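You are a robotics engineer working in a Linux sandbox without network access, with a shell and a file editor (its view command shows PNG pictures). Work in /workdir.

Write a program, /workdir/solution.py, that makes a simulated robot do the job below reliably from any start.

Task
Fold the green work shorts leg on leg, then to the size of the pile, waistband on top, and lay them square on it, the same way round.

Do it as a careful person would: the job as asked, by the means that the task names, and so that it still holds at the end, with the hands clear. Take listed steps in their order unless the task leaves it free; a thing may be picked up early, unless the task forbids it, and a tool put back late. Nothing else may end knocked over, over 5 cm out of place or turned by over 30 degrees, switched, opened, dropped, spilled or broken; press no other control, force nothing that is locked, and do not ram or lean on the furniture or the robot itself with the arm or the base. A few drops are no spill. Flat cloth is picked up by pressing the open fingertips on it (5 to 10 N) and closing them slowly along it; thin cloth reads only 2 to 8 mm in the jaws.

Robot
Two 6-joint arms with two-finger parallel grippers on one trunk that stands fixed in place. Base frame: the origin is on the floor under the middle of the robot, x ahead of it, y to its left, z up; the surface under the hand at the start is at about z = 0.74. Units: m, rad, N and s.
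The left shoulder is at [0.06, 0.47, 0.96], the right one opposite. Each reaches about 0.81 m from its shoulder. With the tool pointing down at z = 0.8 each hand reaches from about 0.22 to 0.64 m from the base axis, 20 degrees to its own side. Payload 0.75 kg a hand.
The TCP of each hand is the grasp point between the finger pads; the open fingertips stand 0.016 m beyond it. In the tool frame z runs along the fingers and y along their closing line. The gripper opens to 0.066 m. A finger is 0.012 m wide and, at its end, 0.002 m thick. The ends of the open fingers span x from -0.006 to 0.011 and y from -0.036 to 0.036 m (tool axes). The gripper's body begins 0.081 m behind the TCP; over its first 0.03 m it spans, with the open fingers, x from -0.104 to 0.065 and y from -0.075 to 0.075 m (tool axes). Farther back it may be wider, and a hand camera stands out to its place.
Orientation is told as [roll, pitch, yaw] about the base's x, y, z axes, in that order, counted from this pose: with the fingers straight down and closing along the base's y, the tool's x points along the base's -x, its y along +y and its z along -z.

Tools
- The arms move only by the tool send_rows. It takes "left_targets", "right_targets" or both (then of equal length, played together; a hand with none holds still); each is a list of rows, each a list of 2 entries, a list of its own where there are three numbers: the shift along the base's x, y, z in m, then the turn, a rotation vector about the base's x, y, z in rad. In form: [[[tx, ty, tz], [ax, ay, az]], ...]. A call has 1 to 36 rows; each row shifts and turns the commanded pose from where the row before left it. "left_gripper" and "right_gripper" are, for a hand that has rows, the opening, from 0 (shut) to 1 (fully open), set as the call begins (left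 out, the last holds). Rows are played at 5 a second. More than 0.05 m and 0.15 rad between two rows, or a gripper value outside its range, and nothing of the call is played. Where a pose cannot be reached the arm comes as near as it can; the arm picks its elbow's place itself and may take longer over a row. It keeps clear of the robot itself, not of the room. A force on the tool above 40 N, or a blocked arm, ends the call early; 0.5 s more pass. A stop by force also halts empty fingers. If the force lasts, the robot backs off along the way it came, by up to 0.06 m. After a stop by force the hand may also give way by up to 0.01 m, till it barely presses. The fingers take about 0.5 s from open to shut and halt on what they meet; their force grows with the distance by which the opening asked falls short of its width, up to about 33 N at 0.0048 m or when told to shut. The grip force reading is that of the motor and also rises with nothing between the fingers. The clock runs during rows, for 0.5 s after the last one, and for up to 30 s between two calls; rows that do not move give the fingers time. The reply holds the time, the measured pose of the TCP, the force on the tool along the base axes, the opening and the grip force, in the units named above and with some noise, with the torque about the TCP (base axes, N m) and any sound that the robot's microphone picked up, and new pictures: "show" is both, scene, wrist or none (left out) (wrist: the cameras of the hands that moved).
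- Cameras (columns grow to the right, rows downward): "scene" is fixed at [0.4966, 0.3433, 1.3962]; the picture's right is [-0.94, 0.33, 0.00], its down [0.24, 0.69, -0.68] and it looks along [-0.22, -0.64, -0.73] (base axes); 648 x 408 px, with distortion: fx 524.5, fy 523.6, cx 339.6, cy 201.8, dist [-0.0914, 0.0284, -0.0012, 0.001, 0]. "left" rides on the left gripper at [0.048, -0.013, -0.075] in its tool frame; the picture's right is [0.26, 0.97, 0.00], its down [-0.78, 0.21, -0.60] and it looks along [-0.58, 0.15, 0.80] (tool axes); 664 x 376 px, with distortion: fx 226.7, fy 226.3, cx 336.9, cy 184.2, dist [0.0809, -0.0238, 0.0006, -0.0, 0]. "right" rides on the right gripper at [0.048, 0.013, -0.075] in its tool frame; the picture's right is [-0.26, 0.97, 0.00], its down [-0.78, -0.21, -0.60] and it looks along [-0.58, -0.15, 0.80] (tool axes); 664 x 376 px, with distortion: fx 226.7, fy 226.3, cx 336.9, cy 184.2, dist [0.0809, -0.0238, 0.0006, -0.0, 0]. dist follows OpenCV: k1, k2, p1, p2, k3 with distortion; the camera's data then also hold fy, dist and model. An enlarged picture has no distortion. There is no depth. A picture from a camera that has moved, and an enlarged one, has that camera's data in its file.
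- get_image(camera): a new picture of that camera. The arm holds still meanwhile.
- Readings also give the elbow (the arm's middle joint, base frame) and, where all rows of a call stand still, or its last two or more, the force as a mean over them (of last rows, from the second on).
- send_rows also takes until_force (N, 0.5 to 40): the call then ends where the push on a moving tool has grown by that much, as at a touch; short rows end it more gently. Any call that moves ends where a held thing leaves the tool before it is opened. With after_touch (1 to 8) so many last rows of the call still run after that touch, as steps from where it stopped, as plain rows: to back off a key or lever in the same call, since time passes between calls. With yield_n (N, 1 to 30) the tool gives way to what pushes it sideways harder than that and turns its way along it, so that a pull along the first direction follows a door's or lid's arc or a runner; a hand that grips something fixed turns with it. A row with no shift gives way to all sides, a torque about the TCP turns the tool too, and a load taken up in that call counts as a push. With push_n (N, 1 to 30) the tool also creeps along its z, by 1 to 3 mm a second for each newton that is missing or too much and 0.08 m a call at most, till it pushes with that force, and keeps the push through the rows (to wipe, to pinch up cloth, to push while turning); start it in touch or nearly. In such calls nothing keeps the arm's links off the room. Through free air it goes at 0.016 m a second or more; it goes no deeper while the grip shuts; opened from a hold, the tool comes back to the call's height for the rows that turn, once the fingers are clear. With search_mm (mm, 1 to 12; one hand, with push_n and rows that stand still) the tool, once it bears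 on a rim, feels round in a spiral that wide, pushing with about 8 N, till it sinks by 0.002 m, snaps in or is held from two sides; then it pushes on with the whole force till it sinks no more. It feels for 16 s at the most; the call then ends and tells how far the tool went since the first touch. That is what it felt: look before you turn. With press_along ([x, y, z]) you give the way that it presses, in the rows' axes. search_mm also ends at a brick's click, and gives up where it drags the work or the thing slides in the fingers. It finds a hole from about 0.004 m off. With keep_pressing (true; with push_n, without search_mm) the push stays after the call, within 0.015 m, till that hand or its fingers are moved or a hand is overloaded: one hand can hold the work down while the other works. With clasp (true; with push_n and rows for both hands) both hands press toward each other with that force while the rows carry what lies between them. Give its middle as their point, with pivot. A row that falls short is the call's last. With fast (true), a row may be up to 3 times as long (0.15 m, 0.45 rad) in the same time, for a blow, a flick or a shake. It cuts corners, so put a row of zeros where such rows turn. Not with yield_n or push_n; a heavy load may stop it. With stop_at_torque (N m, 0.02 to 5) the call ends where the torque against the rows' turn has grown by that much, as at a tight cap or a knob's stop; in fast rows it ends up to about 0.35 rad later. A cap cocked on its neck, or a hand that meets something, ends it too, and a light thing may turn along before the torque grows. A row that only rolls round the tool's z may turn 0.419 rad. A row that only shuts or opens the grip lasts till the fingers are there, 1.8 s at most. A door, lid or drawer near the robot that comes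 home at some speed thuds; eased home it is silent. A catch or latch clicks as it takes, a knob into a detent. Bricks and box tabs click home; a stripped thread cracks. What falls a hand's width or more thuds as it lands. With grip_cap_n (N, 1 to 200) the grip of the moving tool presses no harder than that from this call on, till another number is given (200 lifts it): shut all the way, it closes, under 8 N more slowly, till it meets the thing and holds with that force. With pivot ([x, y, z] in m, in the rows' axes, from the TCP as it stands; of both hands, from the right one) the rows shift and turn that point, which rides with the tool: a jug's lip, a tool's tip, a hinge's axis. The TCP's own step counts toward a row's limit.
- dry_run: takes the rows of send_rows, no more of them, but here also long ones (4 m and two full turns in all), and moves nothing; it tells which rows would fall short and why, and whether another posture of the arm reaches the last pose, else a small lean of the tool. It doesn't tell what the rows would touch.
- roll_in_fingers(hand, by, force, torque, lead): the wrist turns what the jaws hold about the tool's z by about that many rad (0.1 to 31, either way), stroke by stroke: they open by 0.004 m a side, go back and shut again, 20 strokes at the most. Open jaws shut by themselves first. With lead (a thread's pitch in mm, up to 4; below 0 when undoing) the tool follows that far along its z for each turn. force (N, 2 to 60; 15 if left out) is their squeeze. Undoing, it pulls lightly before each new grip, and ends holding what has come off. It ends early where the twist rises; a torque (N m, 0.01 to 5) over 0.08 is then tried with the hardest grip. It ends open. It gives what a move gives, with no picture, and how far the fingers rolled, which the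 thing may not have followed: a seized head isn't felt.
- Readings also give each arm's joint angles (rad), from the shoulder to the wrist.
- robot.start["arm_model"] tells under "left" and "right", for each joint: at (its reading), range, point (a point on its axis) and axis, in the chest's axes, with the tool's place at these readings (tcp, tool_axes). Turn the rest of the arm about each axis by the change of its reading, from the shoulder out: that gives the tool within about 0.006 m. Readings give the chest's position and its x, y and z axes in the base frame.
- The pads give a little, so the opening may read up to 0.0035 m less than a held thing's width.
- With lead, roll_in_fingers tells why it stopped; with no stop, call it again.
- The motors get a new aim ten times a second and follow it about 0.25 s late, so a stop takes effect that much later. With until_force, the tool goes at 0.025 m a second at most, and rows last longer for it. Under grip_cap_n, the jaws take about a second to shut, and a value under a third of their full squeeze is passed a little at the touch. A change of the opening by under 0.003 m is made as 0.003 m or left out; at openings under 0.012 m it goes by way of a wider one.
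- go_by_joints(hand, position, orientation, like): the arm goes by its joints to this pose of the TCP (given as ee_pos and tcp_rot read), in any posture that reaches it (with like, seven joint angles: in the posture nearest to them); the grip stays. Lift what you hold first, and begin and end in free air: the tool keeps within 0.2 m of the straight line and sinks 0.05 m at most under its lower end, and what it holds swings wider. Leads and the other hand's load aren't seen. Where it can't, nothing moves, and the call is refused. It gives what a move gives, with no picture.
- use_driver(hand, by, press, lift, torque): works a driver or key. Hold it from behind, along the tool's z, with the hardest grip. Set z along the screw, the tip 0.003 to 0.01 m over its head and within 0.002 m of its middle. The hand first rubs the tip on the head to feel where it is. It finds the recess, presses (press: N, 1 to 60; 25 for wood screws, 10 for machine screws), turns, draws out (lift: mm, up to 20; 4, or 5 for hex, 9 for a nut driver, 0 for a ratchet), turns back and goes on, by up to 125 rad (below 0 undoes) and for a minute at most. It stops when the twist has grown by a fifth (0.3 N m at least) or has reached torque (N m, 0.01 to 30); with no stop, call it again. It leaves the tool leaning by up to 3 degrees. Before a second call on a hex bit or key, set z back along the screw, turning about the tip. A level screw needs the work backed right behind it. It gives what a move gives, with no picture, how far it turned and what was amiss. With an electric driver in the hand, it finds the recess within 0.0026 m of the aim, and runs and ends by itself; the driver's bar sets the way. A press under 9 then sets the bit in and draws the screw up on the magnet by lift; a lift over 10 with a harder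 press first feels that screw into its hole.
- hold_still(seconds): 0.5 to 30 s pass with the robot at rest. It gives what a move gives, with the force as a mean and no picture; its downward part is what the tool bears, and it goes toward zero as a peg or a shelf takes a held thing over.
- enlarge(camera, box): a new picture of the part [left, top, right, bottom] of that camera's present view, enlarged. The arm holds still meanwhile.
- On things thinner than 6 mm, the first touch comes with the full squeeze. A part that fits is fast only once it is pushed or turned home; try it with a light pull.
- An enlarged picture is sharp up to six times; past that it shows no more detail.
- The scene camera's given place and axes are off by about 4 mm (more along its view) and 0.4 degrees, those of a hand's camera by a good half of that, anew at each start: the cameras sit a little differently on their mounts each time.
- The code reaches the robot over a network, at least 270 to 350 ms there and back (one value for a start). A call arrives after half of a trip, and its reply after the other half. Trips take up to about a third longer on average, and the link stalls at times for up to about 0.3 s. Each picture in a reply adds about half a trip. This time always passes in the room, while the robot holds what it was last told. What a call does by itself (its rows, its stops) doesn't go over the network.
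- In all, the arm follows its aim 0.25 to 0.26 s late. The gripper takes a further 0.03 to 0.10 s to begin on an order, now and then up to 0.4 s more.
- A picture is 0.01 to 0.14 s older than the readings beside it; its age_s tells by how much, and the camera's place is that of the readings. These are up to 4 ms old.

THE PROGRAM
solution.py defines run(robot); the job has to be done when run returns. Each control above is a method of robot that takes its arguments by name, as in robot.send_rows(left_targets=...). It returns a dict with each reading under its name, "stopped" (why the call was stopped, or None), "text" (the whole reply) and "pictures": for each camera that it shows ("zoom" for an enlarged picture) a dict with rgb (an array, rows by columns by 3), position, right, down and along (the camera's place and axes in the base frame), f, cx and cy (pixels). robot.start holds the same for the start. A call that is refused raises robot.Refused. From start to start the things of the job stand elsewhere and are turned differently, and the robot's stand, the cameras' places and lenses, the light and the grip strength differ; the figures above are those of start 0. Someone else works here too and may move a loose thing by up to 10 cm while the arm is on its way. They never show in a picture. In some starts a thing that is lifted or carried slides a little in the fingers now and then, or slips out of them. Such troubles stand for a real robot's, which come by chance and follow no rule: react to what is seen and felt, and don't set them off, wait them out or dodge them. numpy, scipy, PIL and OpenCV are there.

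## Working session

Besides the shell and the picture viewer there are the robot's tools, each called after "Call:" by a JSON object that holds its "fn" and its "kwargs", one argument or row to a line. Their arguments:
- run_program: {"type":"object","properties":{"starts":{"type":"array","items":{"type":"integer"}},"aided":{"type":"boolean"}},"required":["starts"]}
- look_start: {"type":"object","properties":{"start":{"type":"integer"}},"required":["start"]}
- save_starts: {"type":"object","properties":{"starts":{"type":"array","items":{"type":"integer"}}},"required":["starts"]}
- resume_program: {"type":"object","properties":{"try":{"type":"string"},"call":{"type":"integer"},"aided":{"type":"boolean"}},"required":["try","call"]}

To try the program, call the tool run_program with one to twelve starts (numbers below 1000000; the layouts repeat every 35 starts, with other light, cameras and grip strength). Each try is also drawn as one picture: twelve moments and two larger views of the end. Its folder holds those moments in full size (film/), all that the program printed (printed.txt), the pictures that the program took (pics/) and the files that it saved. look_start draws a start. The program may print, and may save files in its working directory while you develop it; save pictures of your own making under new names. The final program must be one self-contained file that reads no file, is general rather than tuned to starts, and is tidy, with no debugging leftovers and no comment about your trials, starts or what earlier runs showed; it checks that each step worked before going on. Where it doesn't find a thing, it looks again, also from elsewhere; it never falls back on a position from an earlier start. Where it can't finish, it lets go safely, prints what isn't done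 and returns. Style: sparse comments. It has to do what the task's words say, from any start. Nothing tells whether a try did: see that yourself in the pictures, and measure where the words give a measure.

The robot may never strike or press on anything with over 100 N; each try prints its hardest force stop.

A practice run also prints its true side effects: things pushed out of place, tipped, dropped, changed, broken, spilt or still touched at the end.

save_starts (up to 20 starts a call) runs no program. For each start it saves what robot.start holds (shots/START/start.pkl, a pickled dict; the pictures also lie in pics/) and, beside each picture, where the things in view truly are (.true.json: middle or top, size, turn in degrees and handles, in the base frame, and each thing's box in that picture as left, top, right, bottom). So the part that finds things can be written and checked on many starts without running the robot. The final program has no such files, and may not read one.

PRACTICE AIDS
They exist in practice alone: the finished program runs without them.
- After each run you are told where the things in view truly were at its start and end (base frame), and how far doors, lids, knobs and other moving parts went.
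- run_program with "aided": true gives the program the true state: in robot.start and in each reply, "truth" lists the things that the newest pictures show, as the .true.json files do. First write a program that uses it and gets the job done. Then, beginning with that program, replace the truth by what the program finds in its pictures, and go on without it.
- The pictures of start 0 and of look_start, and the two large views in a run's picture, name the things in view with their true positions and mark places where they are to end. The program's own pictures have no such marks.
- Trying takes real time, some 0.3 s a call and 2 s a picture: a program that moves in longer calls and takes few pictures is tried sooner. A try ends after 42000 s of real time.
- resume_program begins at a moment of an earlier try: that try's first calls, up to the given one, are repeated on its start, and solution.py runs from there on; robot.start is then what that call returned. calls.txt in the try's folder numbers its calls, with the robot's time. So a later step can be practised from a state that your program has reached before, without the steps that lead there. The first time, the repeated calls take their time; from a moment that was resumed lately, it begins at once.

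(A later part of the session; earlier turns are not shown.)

View /workdir/dev/o.png

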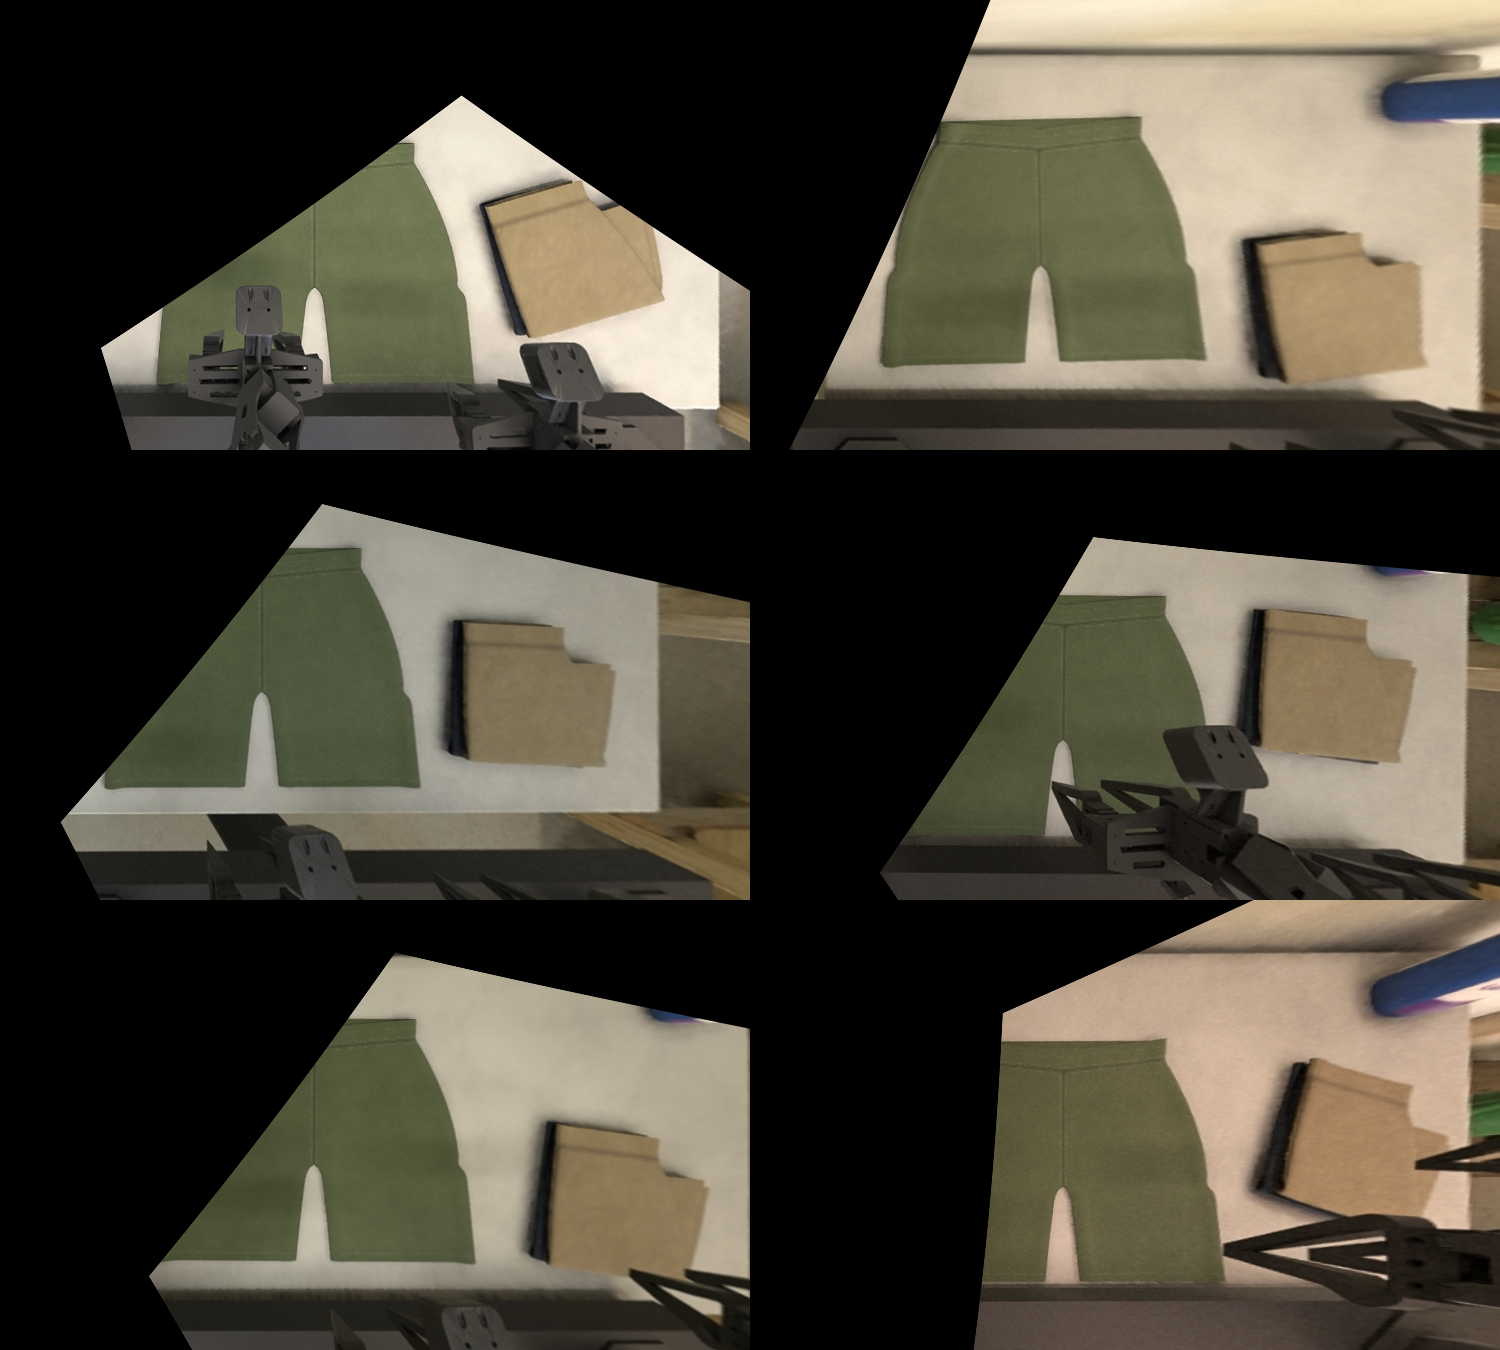

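View /workdir/dev/o2.png

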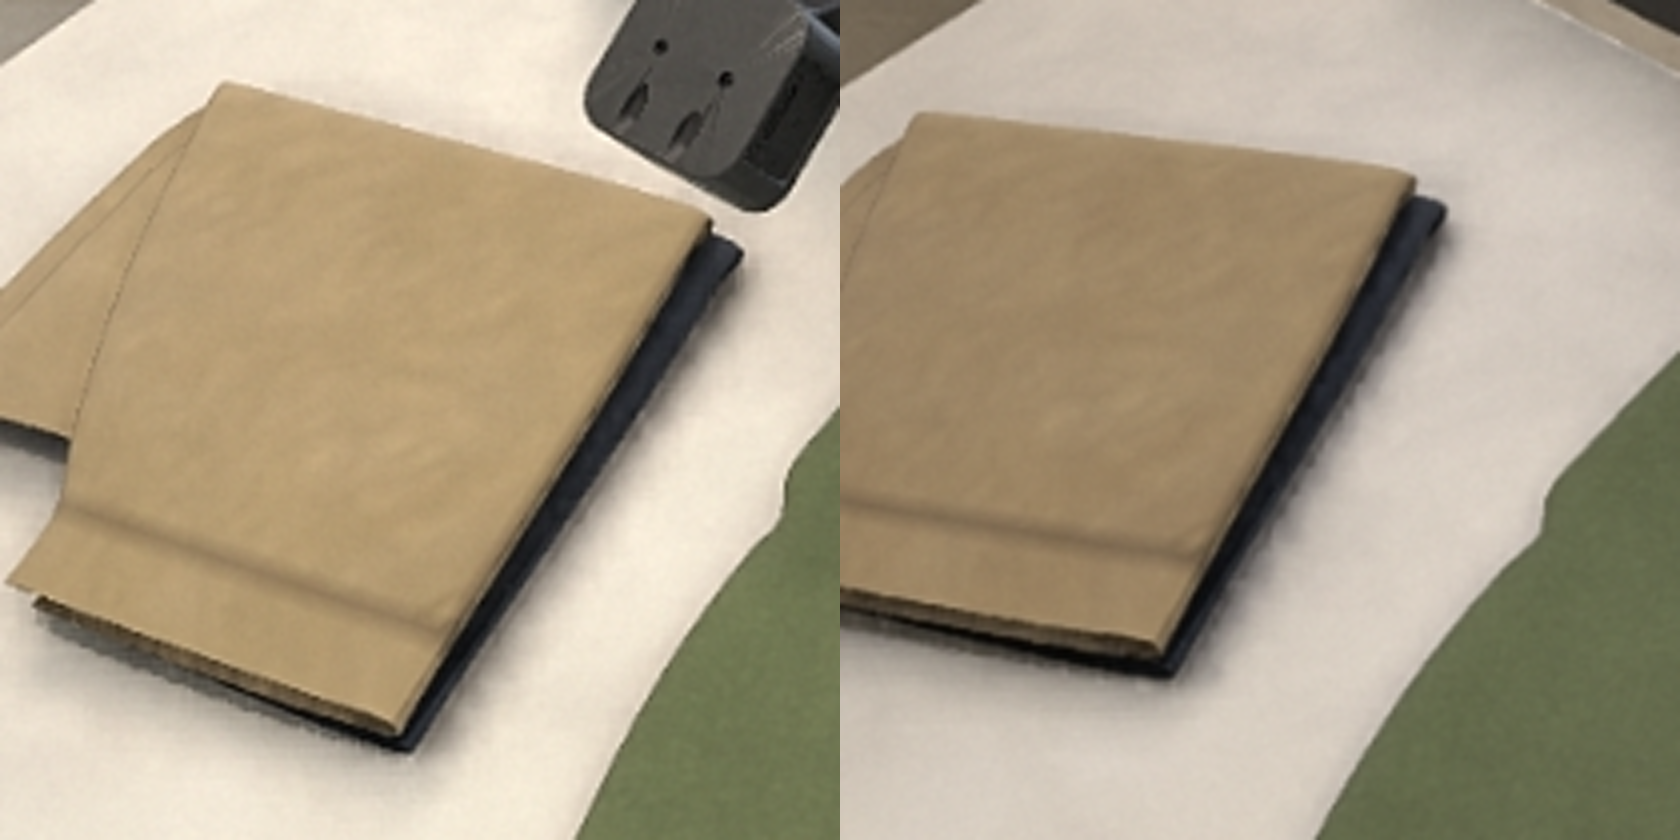

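```bash
cd /workdir; cat > dev/lib0.py <<'E'
import time, pickle
import numpy as np, cv2
from scipy.spatial.transform import Rotation as Rot

R0 = np.diag([-1.0, 1.0, -1.0])
SH = {'left': np.array([0.06, 0.47, 0.96]), 'right': np.array([0.06, -0.47, 0.96])}
np.set_printoptions(precision=4, suppress=True, linewidth=200)

def rpy(v):
    return Rot.from_euler('xyz', v).as_matrix() @ R0

def ori(yaw=0.0, tilt=0.0, toward=None):
    toward = yaw if toward is None else toward
    ax = np.array([np.sin(toward), -np.cos(toward), 0.0])
    return Rot.from_rotvec(ax * tilt).as_matrix() @ Rot.from_euler('z', yaw).as_matrix() @ R0

class Bot:
    def __init__(s, robot):
        s.r = robot; s.last = robot.start; s.log = []
        s.cmd = {h: s.pose(h) for h in SH}
        s.t0 = time.time()
    def pose(s, h):
        return np.array(s.last[h + '_ee_pos']), rpy(s.last[h + '_tcp_rot'])
    def rep(s, tag, hs=('left', 'right')):
        L = s.last
        print(f"[{tag}] t={L['t']} wall={time.time()-s.t0:.0f} stop={L['stopped']}")
        for h in hs:
            p, R = s.pose(h)
            print('   ', h, p, 'err', p - s.cmd[h][0], Rot.from_matrix(R @ s.cmd[h][1].T).as_rotvec().round(3), 'F', L[h + '_ft_force'], 'w', L[h + '_width'], L[h + '_grasp_force'])
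        extra = [l for l in L['text'].split('\n') if not l.startswith(('left_', 'right_', 't:', 'chest'))]
        if extra: print('    ', extra)
    def rows(s, paths, step=0.04, turn=0.12):
        n = max(len(p) for p in paths.values())
        out = {h: [] for h in paths}
        cur = {h: s.cmd[h] for h in paths}
        for i in range(n):
            d = {}
            for h, p in paths.items():
                tp, tR = p[min(i, len(p) - 1)]
                tp = np.array(tp, float)
                d[h] = (tp - cur[h][0], Rot.from_matrix(tR @ cur[h][1].T).as_rotvec())
                cur[h] = (tp, tR)
            k = max(1, *[int(np.ceil(max(np.linalg.norm(a) / step, np.linalg.norm(b) / turn))) for a, b in d.values()])
            for h in paths:
                out[h] += [[(d[h][0] / k).tolist(), (d[h][1] / k).tolist()]] * k
        return out, cur
    def go(s, left=None, right=None, step=0.04, turn=0.12, grip=None, show='none', tag='go', **kw):
        paths = {h: (p if isinstance(p, list) else [p]) for h, p in (('left', left), ('right', right)) if p is not None}
        rows, cur = s.rows(paths, step, turn)
        n = len(next(iter(rows.values())))
        for i in range(0, n, 36):
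            a = {h + '_targets': r[i:i + 36] for h, r in rows.items()}
            if grip is not None and i == 0:
                a.update({h + '_gripper': grip for h in rows})
            s.last = s.r.send_rows(show=show if i + 36 >= n else 'none', **a, **kw)
            s.log.append((tag, s.last))
            if s.last['stopped']: break
        s.cmd.update(cur)
        s.rep(tag, list(paths))
        return s.last
    def still(s, hs, n=1, grip=None, show='none', tag='still', **kw):
        a = {h + '_targets': [[[0, 0, 0], [0, 0, 0]]] * n for h in hs}
        if grip is not None: a.update({h + '_gripper': grip for h in hs})
        s.last = s.r.send_rows(show=show, **a, **kw)
        s.log.append((tag, s.last))
        s.rep(tag, hs)
        return s.last
    def pic(s, cam):
        r = s.r.get_image(camera=cam)
        s.log.append(('pic', r))
        return r['pictures'][cam]
    def save(s):
        pickle.dump(s.log, open('log.pkl', 'wb'))
E
cat > dev/e1.py <<'E'
def run(robot):
    b = Bot(robot)
    print(robot.start.get('truth'))
    try:
        b.go(left=([0.35,0.25,1.10],ori(0)), right=([0.33,-0.48,1.10],ori(0,-0.3)), show='both', tag='look')
        print(b.last.get('truth'))
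        b.still(['left','right'],3)
        b.go(left=([0.40,0.33,0.80],ori(0)), right=([0.36,-0.48,1.0],ori(0,-0.5)), show='both', tag='above')
        b.go(left=([0.40,0.33,0.77],ori(0)), tag='near')
        for z in (0.76,0.75,0.74,0.73):
            b.go(left=([0.40,0.33,z],ori(0)), tag='down')
            b.still(['left'],3)
        b.pic('left')
        for g in (0.75,0.5,0.25,0.0):
            b.still(['left'],1,grip=g)
        b.still(['left'],2,show='both')
        b.go(left=([0.40,0.32,0.82],ori(0)), step=0.02, show='both', tag='lift')
        b.go(left=([0.40,0.22,0.92],ori(0)), step=0.02, show='both', tag='lift')
        print(b.last.get('truth'))
        b.go(left=([0.40,0.10,0.98],ori(0)), step=0.02, show='both', tag='lift')
        print(b.last.get('truth'))
        b.go(left=([0.40,-0.05,0.90],ori(0,0.6,-0.9)), step=0.02, show='both', tag='lift')
        b.go(left=([0.40,-0.16,0.80],ori(0,1.0,-1.0)), step=0.02, show='both', tag='lift')
        b.still(['left'],3,grip=1.0)
        b.go(left=[([0.40,-0.16,0.90],ori(0,1.0,-1.0)),([0.35,0.25,1.05],ori(0))], show='both', tag='away')
        print(b.last.get('truth'))
    finally:
        b.save()
E
cat dev/lib0.py dev/e1.py > solution.py
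```

```text
(no output)
```

Call:
{"fn": "run_program", "kwargs": {
  "starts": [1],
  "aided": true
}}

```text
start 1: the program ran to its end; ended at 47 s after 25 calls; force stops 1, the hardest at 40 N; side effects: none; picture: runs/004_start1/film.png
truly, at the start (base frame, m): green work shorts middle [0.468, 0.079, 0.743], its own corners (two of the hem, then the upper outer ends) [[0.223, 0.39, 0.746], [0.238, -0.244, 0.746], [0.714, -0.114, 0.747], [0.704, 0.279, 0.751]], the middle of its top edge [0.71, 0.085, 0.742], 100% lying open; folded work shorts middle [0.356, -0.491, 0.764], turned -82.0 degrees
truly, at the end (base frame, m): green work shorts middle [0.47, -0.051, 0.749], its own corners (two of the hem, then the upper outer ends) [[0.419, -0.045, 0.762], [0.24, -0.238, 0.743], [0.712, -0.096, 0.746], [0.511, 0.084, 0.761]], the middle of its top edge [0.689, 0.075, 0.772], 48% lying open; folded work shorts middle [0.356, -0.491, 0.764], turned -82.0 degrees; folded work shorts middle [0.338, -0.49, 0.748], turned -84.0 degrees; lid middle [0.75, -0.67, 1.006], turned -82.0 degrees
0.66, 0.141, 0.742], [0.229, 0.045, 0.742]], 'top_z': 1.006, 'own_corners': [[0.417, 0.142, 0.851], [0.241, -0.238, 0.744], [0.712, -0.096, 0.746], [0.523, 0.19, 0.744]], 'lies_open': 0.62, 'neck': [0.693, 0.101, 0.742]}, {'name': 'folded work shorts', 'centre': [0.356, -0.491, 0.764], 'size': [0.317, 0.278, 0.016], 'yaw': -82.0, 'tilt': 0, 'foot_top_z': [0.756, 0.772]}, {'name': 'folded work shorts', 'centre': [0.338, -0.49, 0.748], 'size': [0.317, 0.278, 0.016], 'yaw': -84.0, 'tilt': 0, 'foot_top_z': [0.737, 0.758]}, {'name': 'lid', 'centre': [0.75, -0.67, 1.006], 'size': [0.058, 0.058, 0.04], 'yaw': -82.0, 'tilt': 0, 'foot_top_z': [0.986,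 1.026]}]
[lift] t=37.8 wall=294 stop=None
    left [ 0.4082 -0.0504  0.927 ] err [ 0.0082 -0.0004  0.027 ] [-0.014 -0.034  0.014] F [2.6, -1.8, 4.0] w 0.0034 33.2
     ["left joints allow a turn about the tool's z of: [4.189, -1.92]", 'stops so far: 1, the hardest at 40 N']
[lift] t=40.7 wall=331 stop=None
    left [ 0.4092 -0.1554  0.8207] err [0.0092 0.0046 0.0207] [-0.01  -0.024  0.043] F [-2.2, 8.0, 8.0] w 0.0034 33.1
     ["left joints allow a turn about the tool's z of: [5.411, -0.698]", 'stops so far: 1, the hardest at 40 N']
[still] t=43.3 wall=361 stop=None
    left [ 0.4086 -0.1567  0.8204] err [0.0086 0.0033 0.0204] [-0.015 -0.029  0.033] F [0.1, 0.9, -0.5] w 0.066 0.1
     ["left joints allow a turn about the tool's z of: [5.411, -0.873]", 'stops so far: 1, the hardest at 40 N']
[away] t=47.0 wall=368 stop=None
    left [0.3594 0.2435 1.0685] err [ 0.0094 -0.0065  0.0185] [-0.007 -0.023 -0.005] F [-0.2, -0.7, -5.7] w 0.066 0.0
     ["left joints allow a turn about the tool's z of: [3.665, -2.269]", 'stops so far: 1, the hardest at 40 N']
[{'name': 'green work shorts', 'centre': [0.47, -0.051, 0.749], 'corners': [[0.24, -0.238, 0.743], [0.712, -0.096, 0.746], [0.699, 0.077, 0.753], [0.23, 0.045, 0.748]], 'top_z': 0.787, 'own_corners': [[0.419, -0.045, 0.762], [0.24, -0.238, 0.743], [0.712, -0.096, 0.746], [0.511, 0.084, 0.761]], 'lies_open': 0.48, 'neck': [0.689, 0.075, 0.772]}, {'name': 'folded work shorts', 'centre': [0.356, -0.491, 0.764], 'size': [0.317, 0.278, 0.016], 'yaw': -82.0, 'tilt': 0, 'foot_top_z': [0.756, 0.772]}, {'name': 'folded work shorts', 'centre': [0.338, -0.49, 0.748], 'size': [0.317, 0.278, 0.016], 'yaw': -84.0, 'tilt': 0, 'foot_top_z': [0.737, 0.758]}, {'name': 'lid', 'centre': [0.75, -0.67, 1.006], 'size': [0.058, 0.058, 0.04], 'yaw':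 -82.0, 'tilt': 0, 'foot_top_z': [0.986, 1.026]}]
```

```bash
cd /workdir; ls -R runs/004_start1; cut -c1-260 runs/004_start1/printed.txt; cat runs/004_start1/calls.txt | cut -c1-200
```

```text
runs/004_start1:
calls.txt
film
film.png
log.pkl
pics
printed.txt
solution.py

runs/004_start1/film:
00_0s.png
01_3s.png
02_7s.png
03_18s.png
04_23s.png
05_27s.png
06_29s.png
07_32s.png
08_35s.png
09_41s.png
10_47s.png
11_47s.png

runs/004_start1/pics:
000_left.json
000_left.png
000_right.json
000_right.png
000_scene.json
000_scene.png
001_left.json
001_left.png
001_right.json
001_right.png
001_scene.json
001_scene.png
003_left.json
003_left.png
003_right.json
003_right.png
003_scene.json
003_scene.png
015_left.json
015_left.png
021_left.json
021_left.png
021_scene.json
021_scene.png
022_left.json
022_left.png
022_scene.json
022_scene.png
023_left.json
023_left.png
023_scene.json
023_scene.png
024_left.json
024_left.png
024_scene.json
024_scene.png
025_left.json
025_left.png
025_scene.json
025_scene.png
026_left.json
026_left.png
026_scene.json
026_scene.png
028_left.json
028_left.png
028_scene.json
028_scene.png
[{'name': 'green work shorts', 'centre': [0.468, 0.079, 0.743], 'corners': [[0.238, -0.244, 0.746], [0.714, -0.114, 0.747], [0.704, 0.279, 0.751], [0.223, 0.39, 0.746]], 'top_z': 0.759, 'own_corners': [[0.223, 0.39, 0.746], [0.238, -0.244, 0.746], [0.714, -0.1
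[look] t=2.7 wall=5 stop=None
    left [0.3519 0.2473 1.0942] err [ 0.0019 -0.0027 -0.0058] [0.003 0.016 0.003] F [5.9, -5.8, 0.3] w 0.066 0.0
    right [ 0.3311 -0.4781  1.1   ] err [0.0011 0.0019 0.    ] [ 0.02   0.011 -0.006] F [-3.5, 0.4, -7.6] w 0.066 0.1
     ["left joints allow a turn about the tool's z of: [3.665, -2.269]", "right joints allow a turn about the tool's z of: [2.967, -2.967]"]
[{'name': 'green work shorts', 'centre': [0.468, 0.079, 0.743], 'corners': [[0.238, -0.244, 0.746], [0.714, -0.114, 0.747], [0.704, 0.279, 0.751], [0.223, 0.39, 0.746]], 'top_z': 0.759, 'own_corners': [[0.223, 0.39, 0.746], [0.238, -0.244, 0.746], [0.714, -0.1
[still] t=4.7 wall=8 stop=None
    left [0.352  0.2478 1.0945] err [ 0.002  -0.0022 -0.0055] [0.003 0.016 0.005] F [6.5, -5.4, 0.9] w 0.066 0.0
    right [ 0.3306 -0.4794  1.1013] err [0.0006 0.0006 0.0013] [ 0.02   0.012 -0.008] F [-3.4, 0.7, -6.8] w 0.066 0.0
     ["left joints allow a turn about the tool's z of: [3.665, -2.269]", "right joints allow a turn about the tool's z of: [2.967, -2.967]"]
[above] t=7.2 wall=12 stop=None
    left [0.3977 0.3308 0.8089] err [-0.0023  0.0008  0.0089] [-0.012 -0.009 -0.   ] F [2.0, -1.4, 3.9] w 0.066 0.2
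    right [ 0.3598 -0.4808  1.0101] err [-0.0002 -0.0008  0.0101] [ 0.021 -0.018 -0.013] F [2.8, -0.8, 5.0] w 0.066 0.1
     ["left joints allow a turn about the tool's z of: [3.316, -2.618]", "right joints allow a turn about the tool's z of: [2.967, -2.967]"]
[near] t=8.8 wall=14 stop=None
    left [0.399  0.3305 0.7792] err [-0.001   0.0005  0.0092] [-0.012 -0.009  0.002] F [2.0, -0.9, 4.4] w 0.066 0.0
     ["left joints allow a turn about the tool's z of: [3.316, -2.618]"]
[down] t=9.8 wall=16 stop=None
    left [0.3994 0.3306 0.7689] err [-0.0006  0.0006  0.0089] [-0.012 -0.009  0.002] F [2.6, -0.4, 3.9] w 0.066 0.0
     ["left joints allow a turn about the tool's z of: [3.316, -2.618]"]
[still] t=11.3 wall=18 stop=None
    left [0.399  0.3308 0.7684] err [-0.001   0.0008  0.0084] [-0.012 -0.009  0.002] F [2.2, 0.4, 5.2] w 0.066 0.1
     ["left joints allow a turn about the tool's z of: [3.316, -2.618]"]
[down] t=12.3 wall=23 stop=None
    left [0.3986 0.331  0.7585] err [-0.0014  0.001   0.0085] [-0.012 -0.011  0.002] F [2.9, -1.0, 5.2] w 0.066 0.0
     ["left joints allow a turn about the tool's z of: [3.316, -2.618]"]
[still] t=13.8 wall=38 stop=None
    left [0.3984 0.331  0.7582] err [-0.0016  0.001   0.0082] [-0.014 -0.011  0.002] F [2.3, -1.0, 5.7] w 0.066 0.0
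     ["left joints allow a turn about the tool's z of: [3.316, -2.618]"]
[down] t=14.8 wall=49 stop=None
    left [0.4013 0.3297 0.7574] err [ 0.0013 -0.0003  0.0174] [-0.019 -0.024 -0.002] F [-6.5, 2.1, 26.6] w 0.0658 0.0
     ["left joints allow a turn about the tool's z of: [3.316, -2.618]"]
[still] t=16.4 wall=66 stop=None
    left [0.4014 0.3297 0.7574] err [ 0.0014 -0.0003  0.0174] [-0.019 -0.024 -0.002] F [-7.1, 2.7, 28.2] w 0.066 0.0
     ["left joints allow a turn about the tool's z of: [3.316, -2.618]"]
[down] t=17.7 wall=81 stop=stopped in row 1 (left hand): the force on the tool passed its limit at 40 N (the readings are from after the stop); the commanded pose is now the measured one
    left [0.4047 0.3286 0.7583] err [ 0.0047 -0.0014  0.0283] [-0.026 -0.04   0.   ] F [-0.3, 0.1, 6.4] w 0.066 0.0
     ["left joints allow a turn about the tool's z of: [3.316, -2.618]", 'stops so far: 1, the hardest at 40 N', 'stopped in row 1 (left hand): the force on the tool passed its limit at 40 N (the readings are from after the stop); the commanded pose is now the
[still] t=19.2 wall=99 stop=None
    left [0.4047 0.3285 0.7585] err [ 0.0047 -0.0015  0.0285] [-0.026 -0.04   0.   ] F [-0.8, -0.4, 4.3] w 0.066 0.0
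     ["left joints allow a turn about the tool's z of: [3.316, -2.618]", 'stops so far: 1, the hardest at 40 N']
[still] t=21.0 wall=116 stop=None
    left [0.4047 0.3285 0.7586] err [ 0.0047 -0.0015  0.0286] [-0.026 -0.04   0.   ] F [1.7, -1.3, 3.5] w 0.0486 0.9
     ["left joints allow a turn about the tool's z of: [3.316, -2.618]", 'stops so far: 1, the hardest at 40 N']
[still] t=23.0 wall=136 stop=None
    left [0.4048 0.3283 0.7586] err [ 0.0048 -0.0017  0.0286] [-0.026 -0.042  0.001] F [1.9, -0.2, 2.7] w 0.033 0.1
     ["left joints allow a turn about the tool's z of: [3.316, -2.618]", 'stops so far: 1, the hardest at 40 N']
[still] t=24.5 wall=155 stop=None
    left [0.4048 0.3282 0.7587] err [ 0.0048 -0.0018  0.0287] [-0.028 -0.042  0.002] F [1.2, -2.0, 2.4] w 0.0156 1.4
     ["left joints allow a turn about the tool's z of: [3.316, -2.618]", 'stops so far: 1, the hardest at 40 N']
[still] t=25.8 wall=170 stop=None
    left [0.4048 0.3281 0.7587] err [ 0.0048 -0.0019  0.0287] [-0.028 -0.042  0.002] F [0.9, -0.5, 3.0] w 0.0034 32.9
     ["left joints allow a turn about the tool's z of: [3.316, -2.618]", 'stops so far: 1, the hardest at 40 N']
[still] t=27.1 wall=188 stop=None
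    left [0.4049 0.3281 0.7587] err [ 0.0049 -0.0019  0.0287] [-0.028 -0.042  0.002] F [1.1, -0.9, 2.5] w 0.0034 33.1
     ["left joints allow a turn about the tool's z of: [3.316, -2.618]", 'stops so far: 1, the hardest at 40 N']
[lift] t=29.4 wall=211 stop=None
    left [0.4017 0.3201 0.8367] err [0.0017 0.0001 0.0167] [-0.019 -0.018  0.004] F [0.1, -0.6, -7.0] w 0.0034 33.1
     ["left joints allow a turn about the tool's z of: [3.316, -2.618]", 'stops so far: 1, the hardest at 40 N']
[lift] t=32.2 wall=237 stop=None
    left [0.4052 0.2196 0.9418] err [ 0.0052 -0.0004  0.0218] [-0.021 -0.035 -0.   ] F [-5.6, 5.6, -5.0] w 0.0034 33.1
     ["left joints allow a turn about the tool's z of: [3.665, -2.269]", 'stops so far: 1, the hardest at 40 N']
[{'name': 'green work shorts', 'centre': [0.47, 0.071, 0.771], 'corners': [[0.241, -0.238, 0.744], [0.712, -0.097, 0.746], [0.633, 0.28, 0.755], [0.275, 0.255, 0.756]], 'top_z': 0.943, 'own_corners': [[0.412, 0.265, 0.79], [0.241, -0.238, 0.744], [0.712, -0.09
[lift] t=34.8 wall=262 stop=None
    left [0.4071 0.0998 1.0049] err [ 0.0071 -0.0002  0.0249] [-0.021 -0.042 -0.002] F [-10.6, 12.3, -6.3] w 0.0034 32.8
     ["left joints allow a turn about the tool's z of: [3.84, -2.094]", 'stops so far: 1, the hardest at 40 N']
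[{'name': 'green work shorts', 'centre': [0.469, 0.028, 0.793], 'corners': [[0.241, -0.238, 0.744], [0.712, -0.096, 0.746], [0.66, 0.141, 0.742], [0.229, 0.045, 0.742]], 'top_z': 1.006, 'own_corners': [[0.417, 0.142, 0.851], [0.241, -0.238, 0.744], [0.712, -0.
[lift] t=37.8 wall=294 stop=None
    left [ 0.4082 -0.0504  0.927 ] err [ 0.0082 -0.0004  0.027 ] [-0.014 -0.034  0.014] F [2.6, -1.8, 4.0] w 0.0034 33.2
     ["left joints allow a turn about the tool's z of: [4.189, -1.92]", 'stops so far: 1, the hardest at 40 N']
[lift] t=40.7 wall=331 stop=None
    left [ 0.4092 -0.1554  0.8207] err [0.0092 0.0046 0.0207] [-0.01  -0.024  0.043] F [-2.2, 8.0, 8.0] w 0.0034 33.1
     ["left joints allow a turn about the tool's z of: [5.411, -0.698]", 'stops so far: 1, the hardest at 40 N']
[still] t=43.3 wall=361 stop=None
    left [ 0.4086 -0.1567  0.8204] err [0.0086 0.0033 0.0204] [-0.015 -0.029  0.033] F [0.1, 0.9, -0.5] w 0.066 0.1
     ["left joints allow a turn about the tool's z of: [5.411, -0.873]", 'stops so far: 1, the hardest at 40 N']
[away] t=47.0 wall=368 stop=None
    left [0.3594 0.2435 1.0685] err [ 0.0094 -0.0065  0.0185] [-0.007 -0.023 -0.005] F [-0.2, -0.7, -5.7] w 0.066 0.0
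     ["left joints allow a turn about the tool's z of: [3.665, -2.269]", 'stops so far: 1, the hardest at 40 N']
[{'name': 'green work shorts', 'centre': [0.47, -0.051, 0.749], 'corners': [[0.24, -0.238, 0.743], [0.712, -0.096, 0.746], [0.699, 0.077, 0.753], [0.23, 0.045, 0.748]], 'top_z': 0.787, 'own_corners': [[0.419, -0.045, 0.762], [0.24, -0.238, 0.743], [0.712, -0.0
1 2.7 s send_rows
2 4.7 s send_rows
3 7.2 s send_rows
4 8.8 s send_rows
5 9.8 s send_rows
6 11.3 s send_rows
7 12.3 s send_rows
8 13.8 s send_rows
9 14.8 s send_rows
10 16.4 s send_rows
11 17.7 s send_rows
12 19.2 s send_rows
13 19.6 s get_image
14 21.0 s send_rows
15 23.0 s send_rows
16 24.5 s send_rows
17 25.8 s send_rows
18 27.1 s send_rows
19 29.4 s send_rows
20 32.2 s send_rows
21 34.8 s send_rows
22 37.8 s send_rows
23 40.7 s send_rows
24 43.3 s send_rows
25 47.0 s send_rows
```

View /workdir/runs/004_start1/film.png

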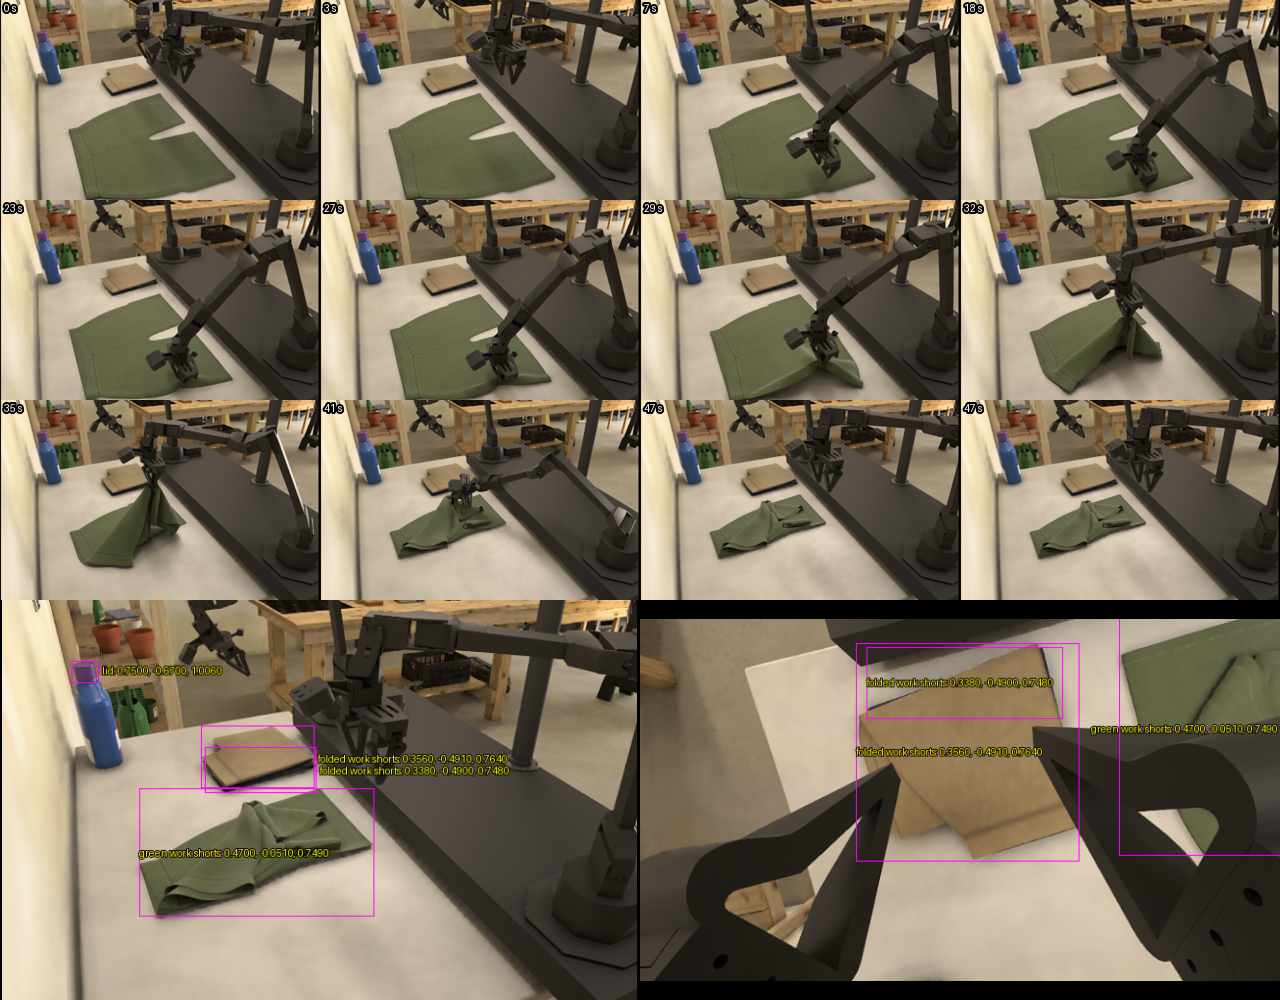

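```bash
cd /workdir; cat > dev/mont.py <<'E'
import sys, cv2, numpy as np
out=sys.argv[1]; cols=int(sys.argv[2]); fs=sys.argv[3:]
ims=[]
for f in fs:
    im=cv2.imread(f); im=cv2.copyMakeBorder(im[:408,:664],0,max(0,408-im.shape[0]),0,max(0,664-im.shape[1]),0)
    cv2.putText(im,'/'.join(f.split('/')[-3::2]),(5,20),0,0.6,(0,255,255),2); ims.append(im)
while len(ims)%cols: ims.append(ims[0]*0)
cv2.imwrite(out,np.vstack([np.hstack(ims[i:i+cols]) for i in range(0,len(ims),cols)]))
E
P=runs/004_start1/pics; python3 dev/mont.py dev/o.png 3 $P/001_left.png $P/001_right.png $P/003_left.png $P/015_left.png $P/021_left.png $P/022_left.png $P/022_scene.png $P/023_scene.png $P/024_scene.png $P/025_scene.png $P/026_scene.png $P/028_scene.png
```

```text
(no output)
```

View /workdir/dev/o.png

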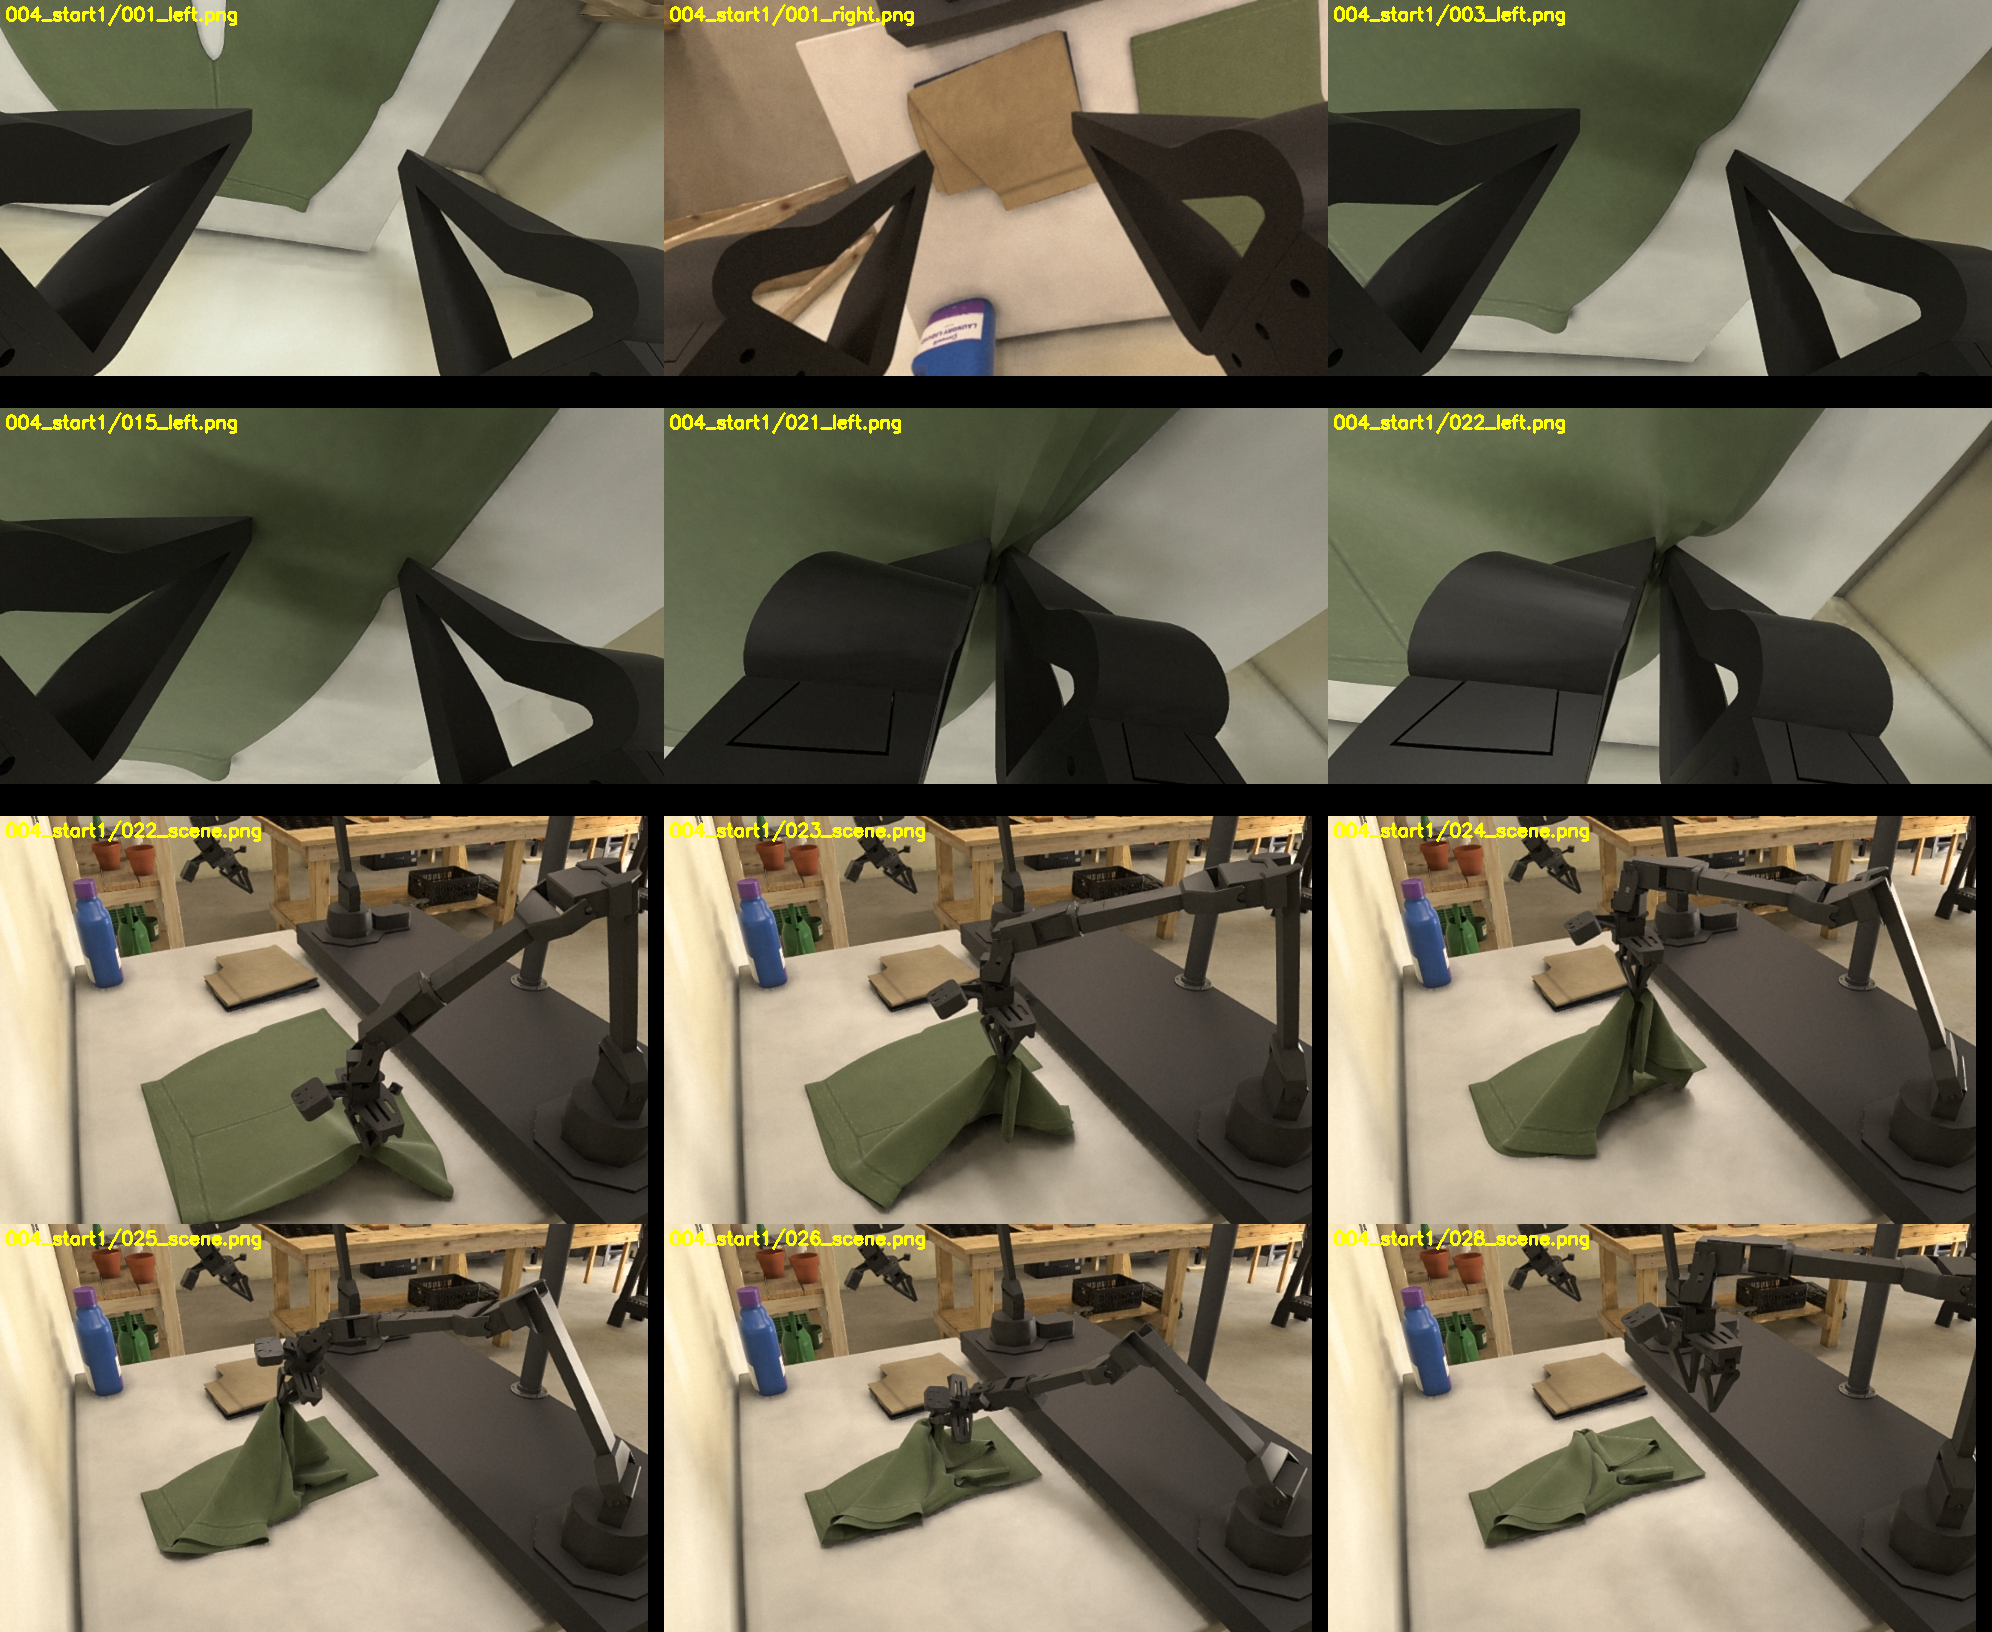

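Call:
{"fn": "save_starts", "kwargs": {
  "starts": [45,71,80,106,115,141,150,176,185,211,220,246,255,281,290,316,325,351,360,386]
}}

```text
shots/45: start.pkl, pics/000_scene.true.json, pics/000_right.true.json, pics/000_left.true.json
shots/71: start.pkl, pics/000_scene.true.json, pics/000_right.true.json, pics/000_left.true.json
shots/80: start.pkl, pics/000_scene.true.json, pics/000_right.true.json, pics/000_left.true.json
shots/106: start.pkl, pics/000_scene.true.json, pics/000_right.true.json, pics/000_left.true.json
shots/115: start.pkl, pics/000_scene.true.json, pics/000_right.true.json, pics/000_left.true.json
shots/141: start.pkl, pics/000_scene.true.json, pics/000_right.true.json, pics/000_left.true.json
shots/150: start.pkl, pics/000_scene.true.json, pics/000_right.true.json, pics/000_left.true.json
shots/176: start.pkl, pics/000_scene.true.json, pics/000_right.true.json, pics/000_left.true.json
shots/185: start.pkl, pics/000_scene.true.json, pics/000_right.true.json, pics/000_left.true.json
shots/211: start.pkl, pics/000_scene.true.json, pics/000_right.true.json, pics/000_left.true.json
shots/220: start.pkl, pics/000_scene.true.json, pics/000_right.true.json, pics/000_left.true.json
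shots/246: start.pkl, pics/000_scene.true.json, pics/000_right.true.json, pics/000_left.true.json
shots/255: start.pkl, pics/000_scene.true.json, pics/000_right.true.json, pics/000_left.true.json
shots/281: start.pkl, pics/000_scene.true.json, pics/000_right.true.json, pics/000_left.true.json
shots/290: start.pkl, pics/000_scene.true.json, pics/000_right.true.json, pics/000_left.true.json
shots/316: start.pkl, pics/000_scene.true.json, pics/000_right.true.json, pics/000_left.true.json
shots/325: start.pkl, pics/000_scene.true.json, pics/000_right.true.json, pics/000_left.true.json
shots/351: start.pkl, pics/000_scene.true.json, pics/000_right.true.json, pics/000_left.true.json
shots/360: start.pkl, pics/000_scene.true.json, pics/000_right.true.json, pics/000_left.true.json
shots/386: start.pkl, pics/000_scene.true.json, pics/000_right.true.json, pics/000_left.true.json
```

```bash
cd /workdir; which gcc cc g++ clang tcc; python3 -c "import numba" ; python3 -c "import matplotlib"; cat > dev/sheet2.py <<'E'
import pickle, json, numpy as np, cv2, sys
ims=[]
for s in sys.argv[1:]:
    d=pickle.load(open(f'shots/{s}/start.pkl','rb'))
    im=cv2.resize(d['pictures']['scene']['rgb'],(388,244),interpolation=cv2.INTER_AREA)
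    cv2.putText(im,str(s),(5,30),0,1,(255,255,0),2); ims.append(im)
while len(ims)%5: ims.append(ims[0]*0)
cv2.imwrite('dev/o.png',np.vstack([np.hstack(ims[i:i+5]) for i in range(0,len(ims),5)])[...,::-1])
E
python3 dev/sheet2.py 45 71 80 106 115 141 150 176 185 211 220 246 255 281 290 316 325 351 360 386
```

```text
which: no gcc in (/usr/local/sbin:/usr/local/bin:/usr/sbin:/usr/bin:/sbin:/bin)
which: no cc in (/usr/local/sbin:/usr/local/bin:/usr/sbin:/usr/bin:/sbin:/bin)
which: no g++ in (/usr/local/sbin:/usr/local/bin:/usr/sbin:/usr/bin:/sbin:/bin)
which: no clang in (/usr/local/sbin:/usr/local/bin:/usr/sbin:/usr/bin:/sbin:/bin)
which: no tcc in (/usr/local/sbin:/usr/local/bin:/usr/sbin:/usr/bin:/sbin:/bin)
Traceback (most recent call last):
  File "<string>", line 1, in <module>
    import numba
ModuleNotFoundError: No module named 'numba'
Traceback (most recent call last):
  File "<string>", line 1, in <module>
    import matplotlib
ModuleNotFoundError: No module named 'matplotlib'
```

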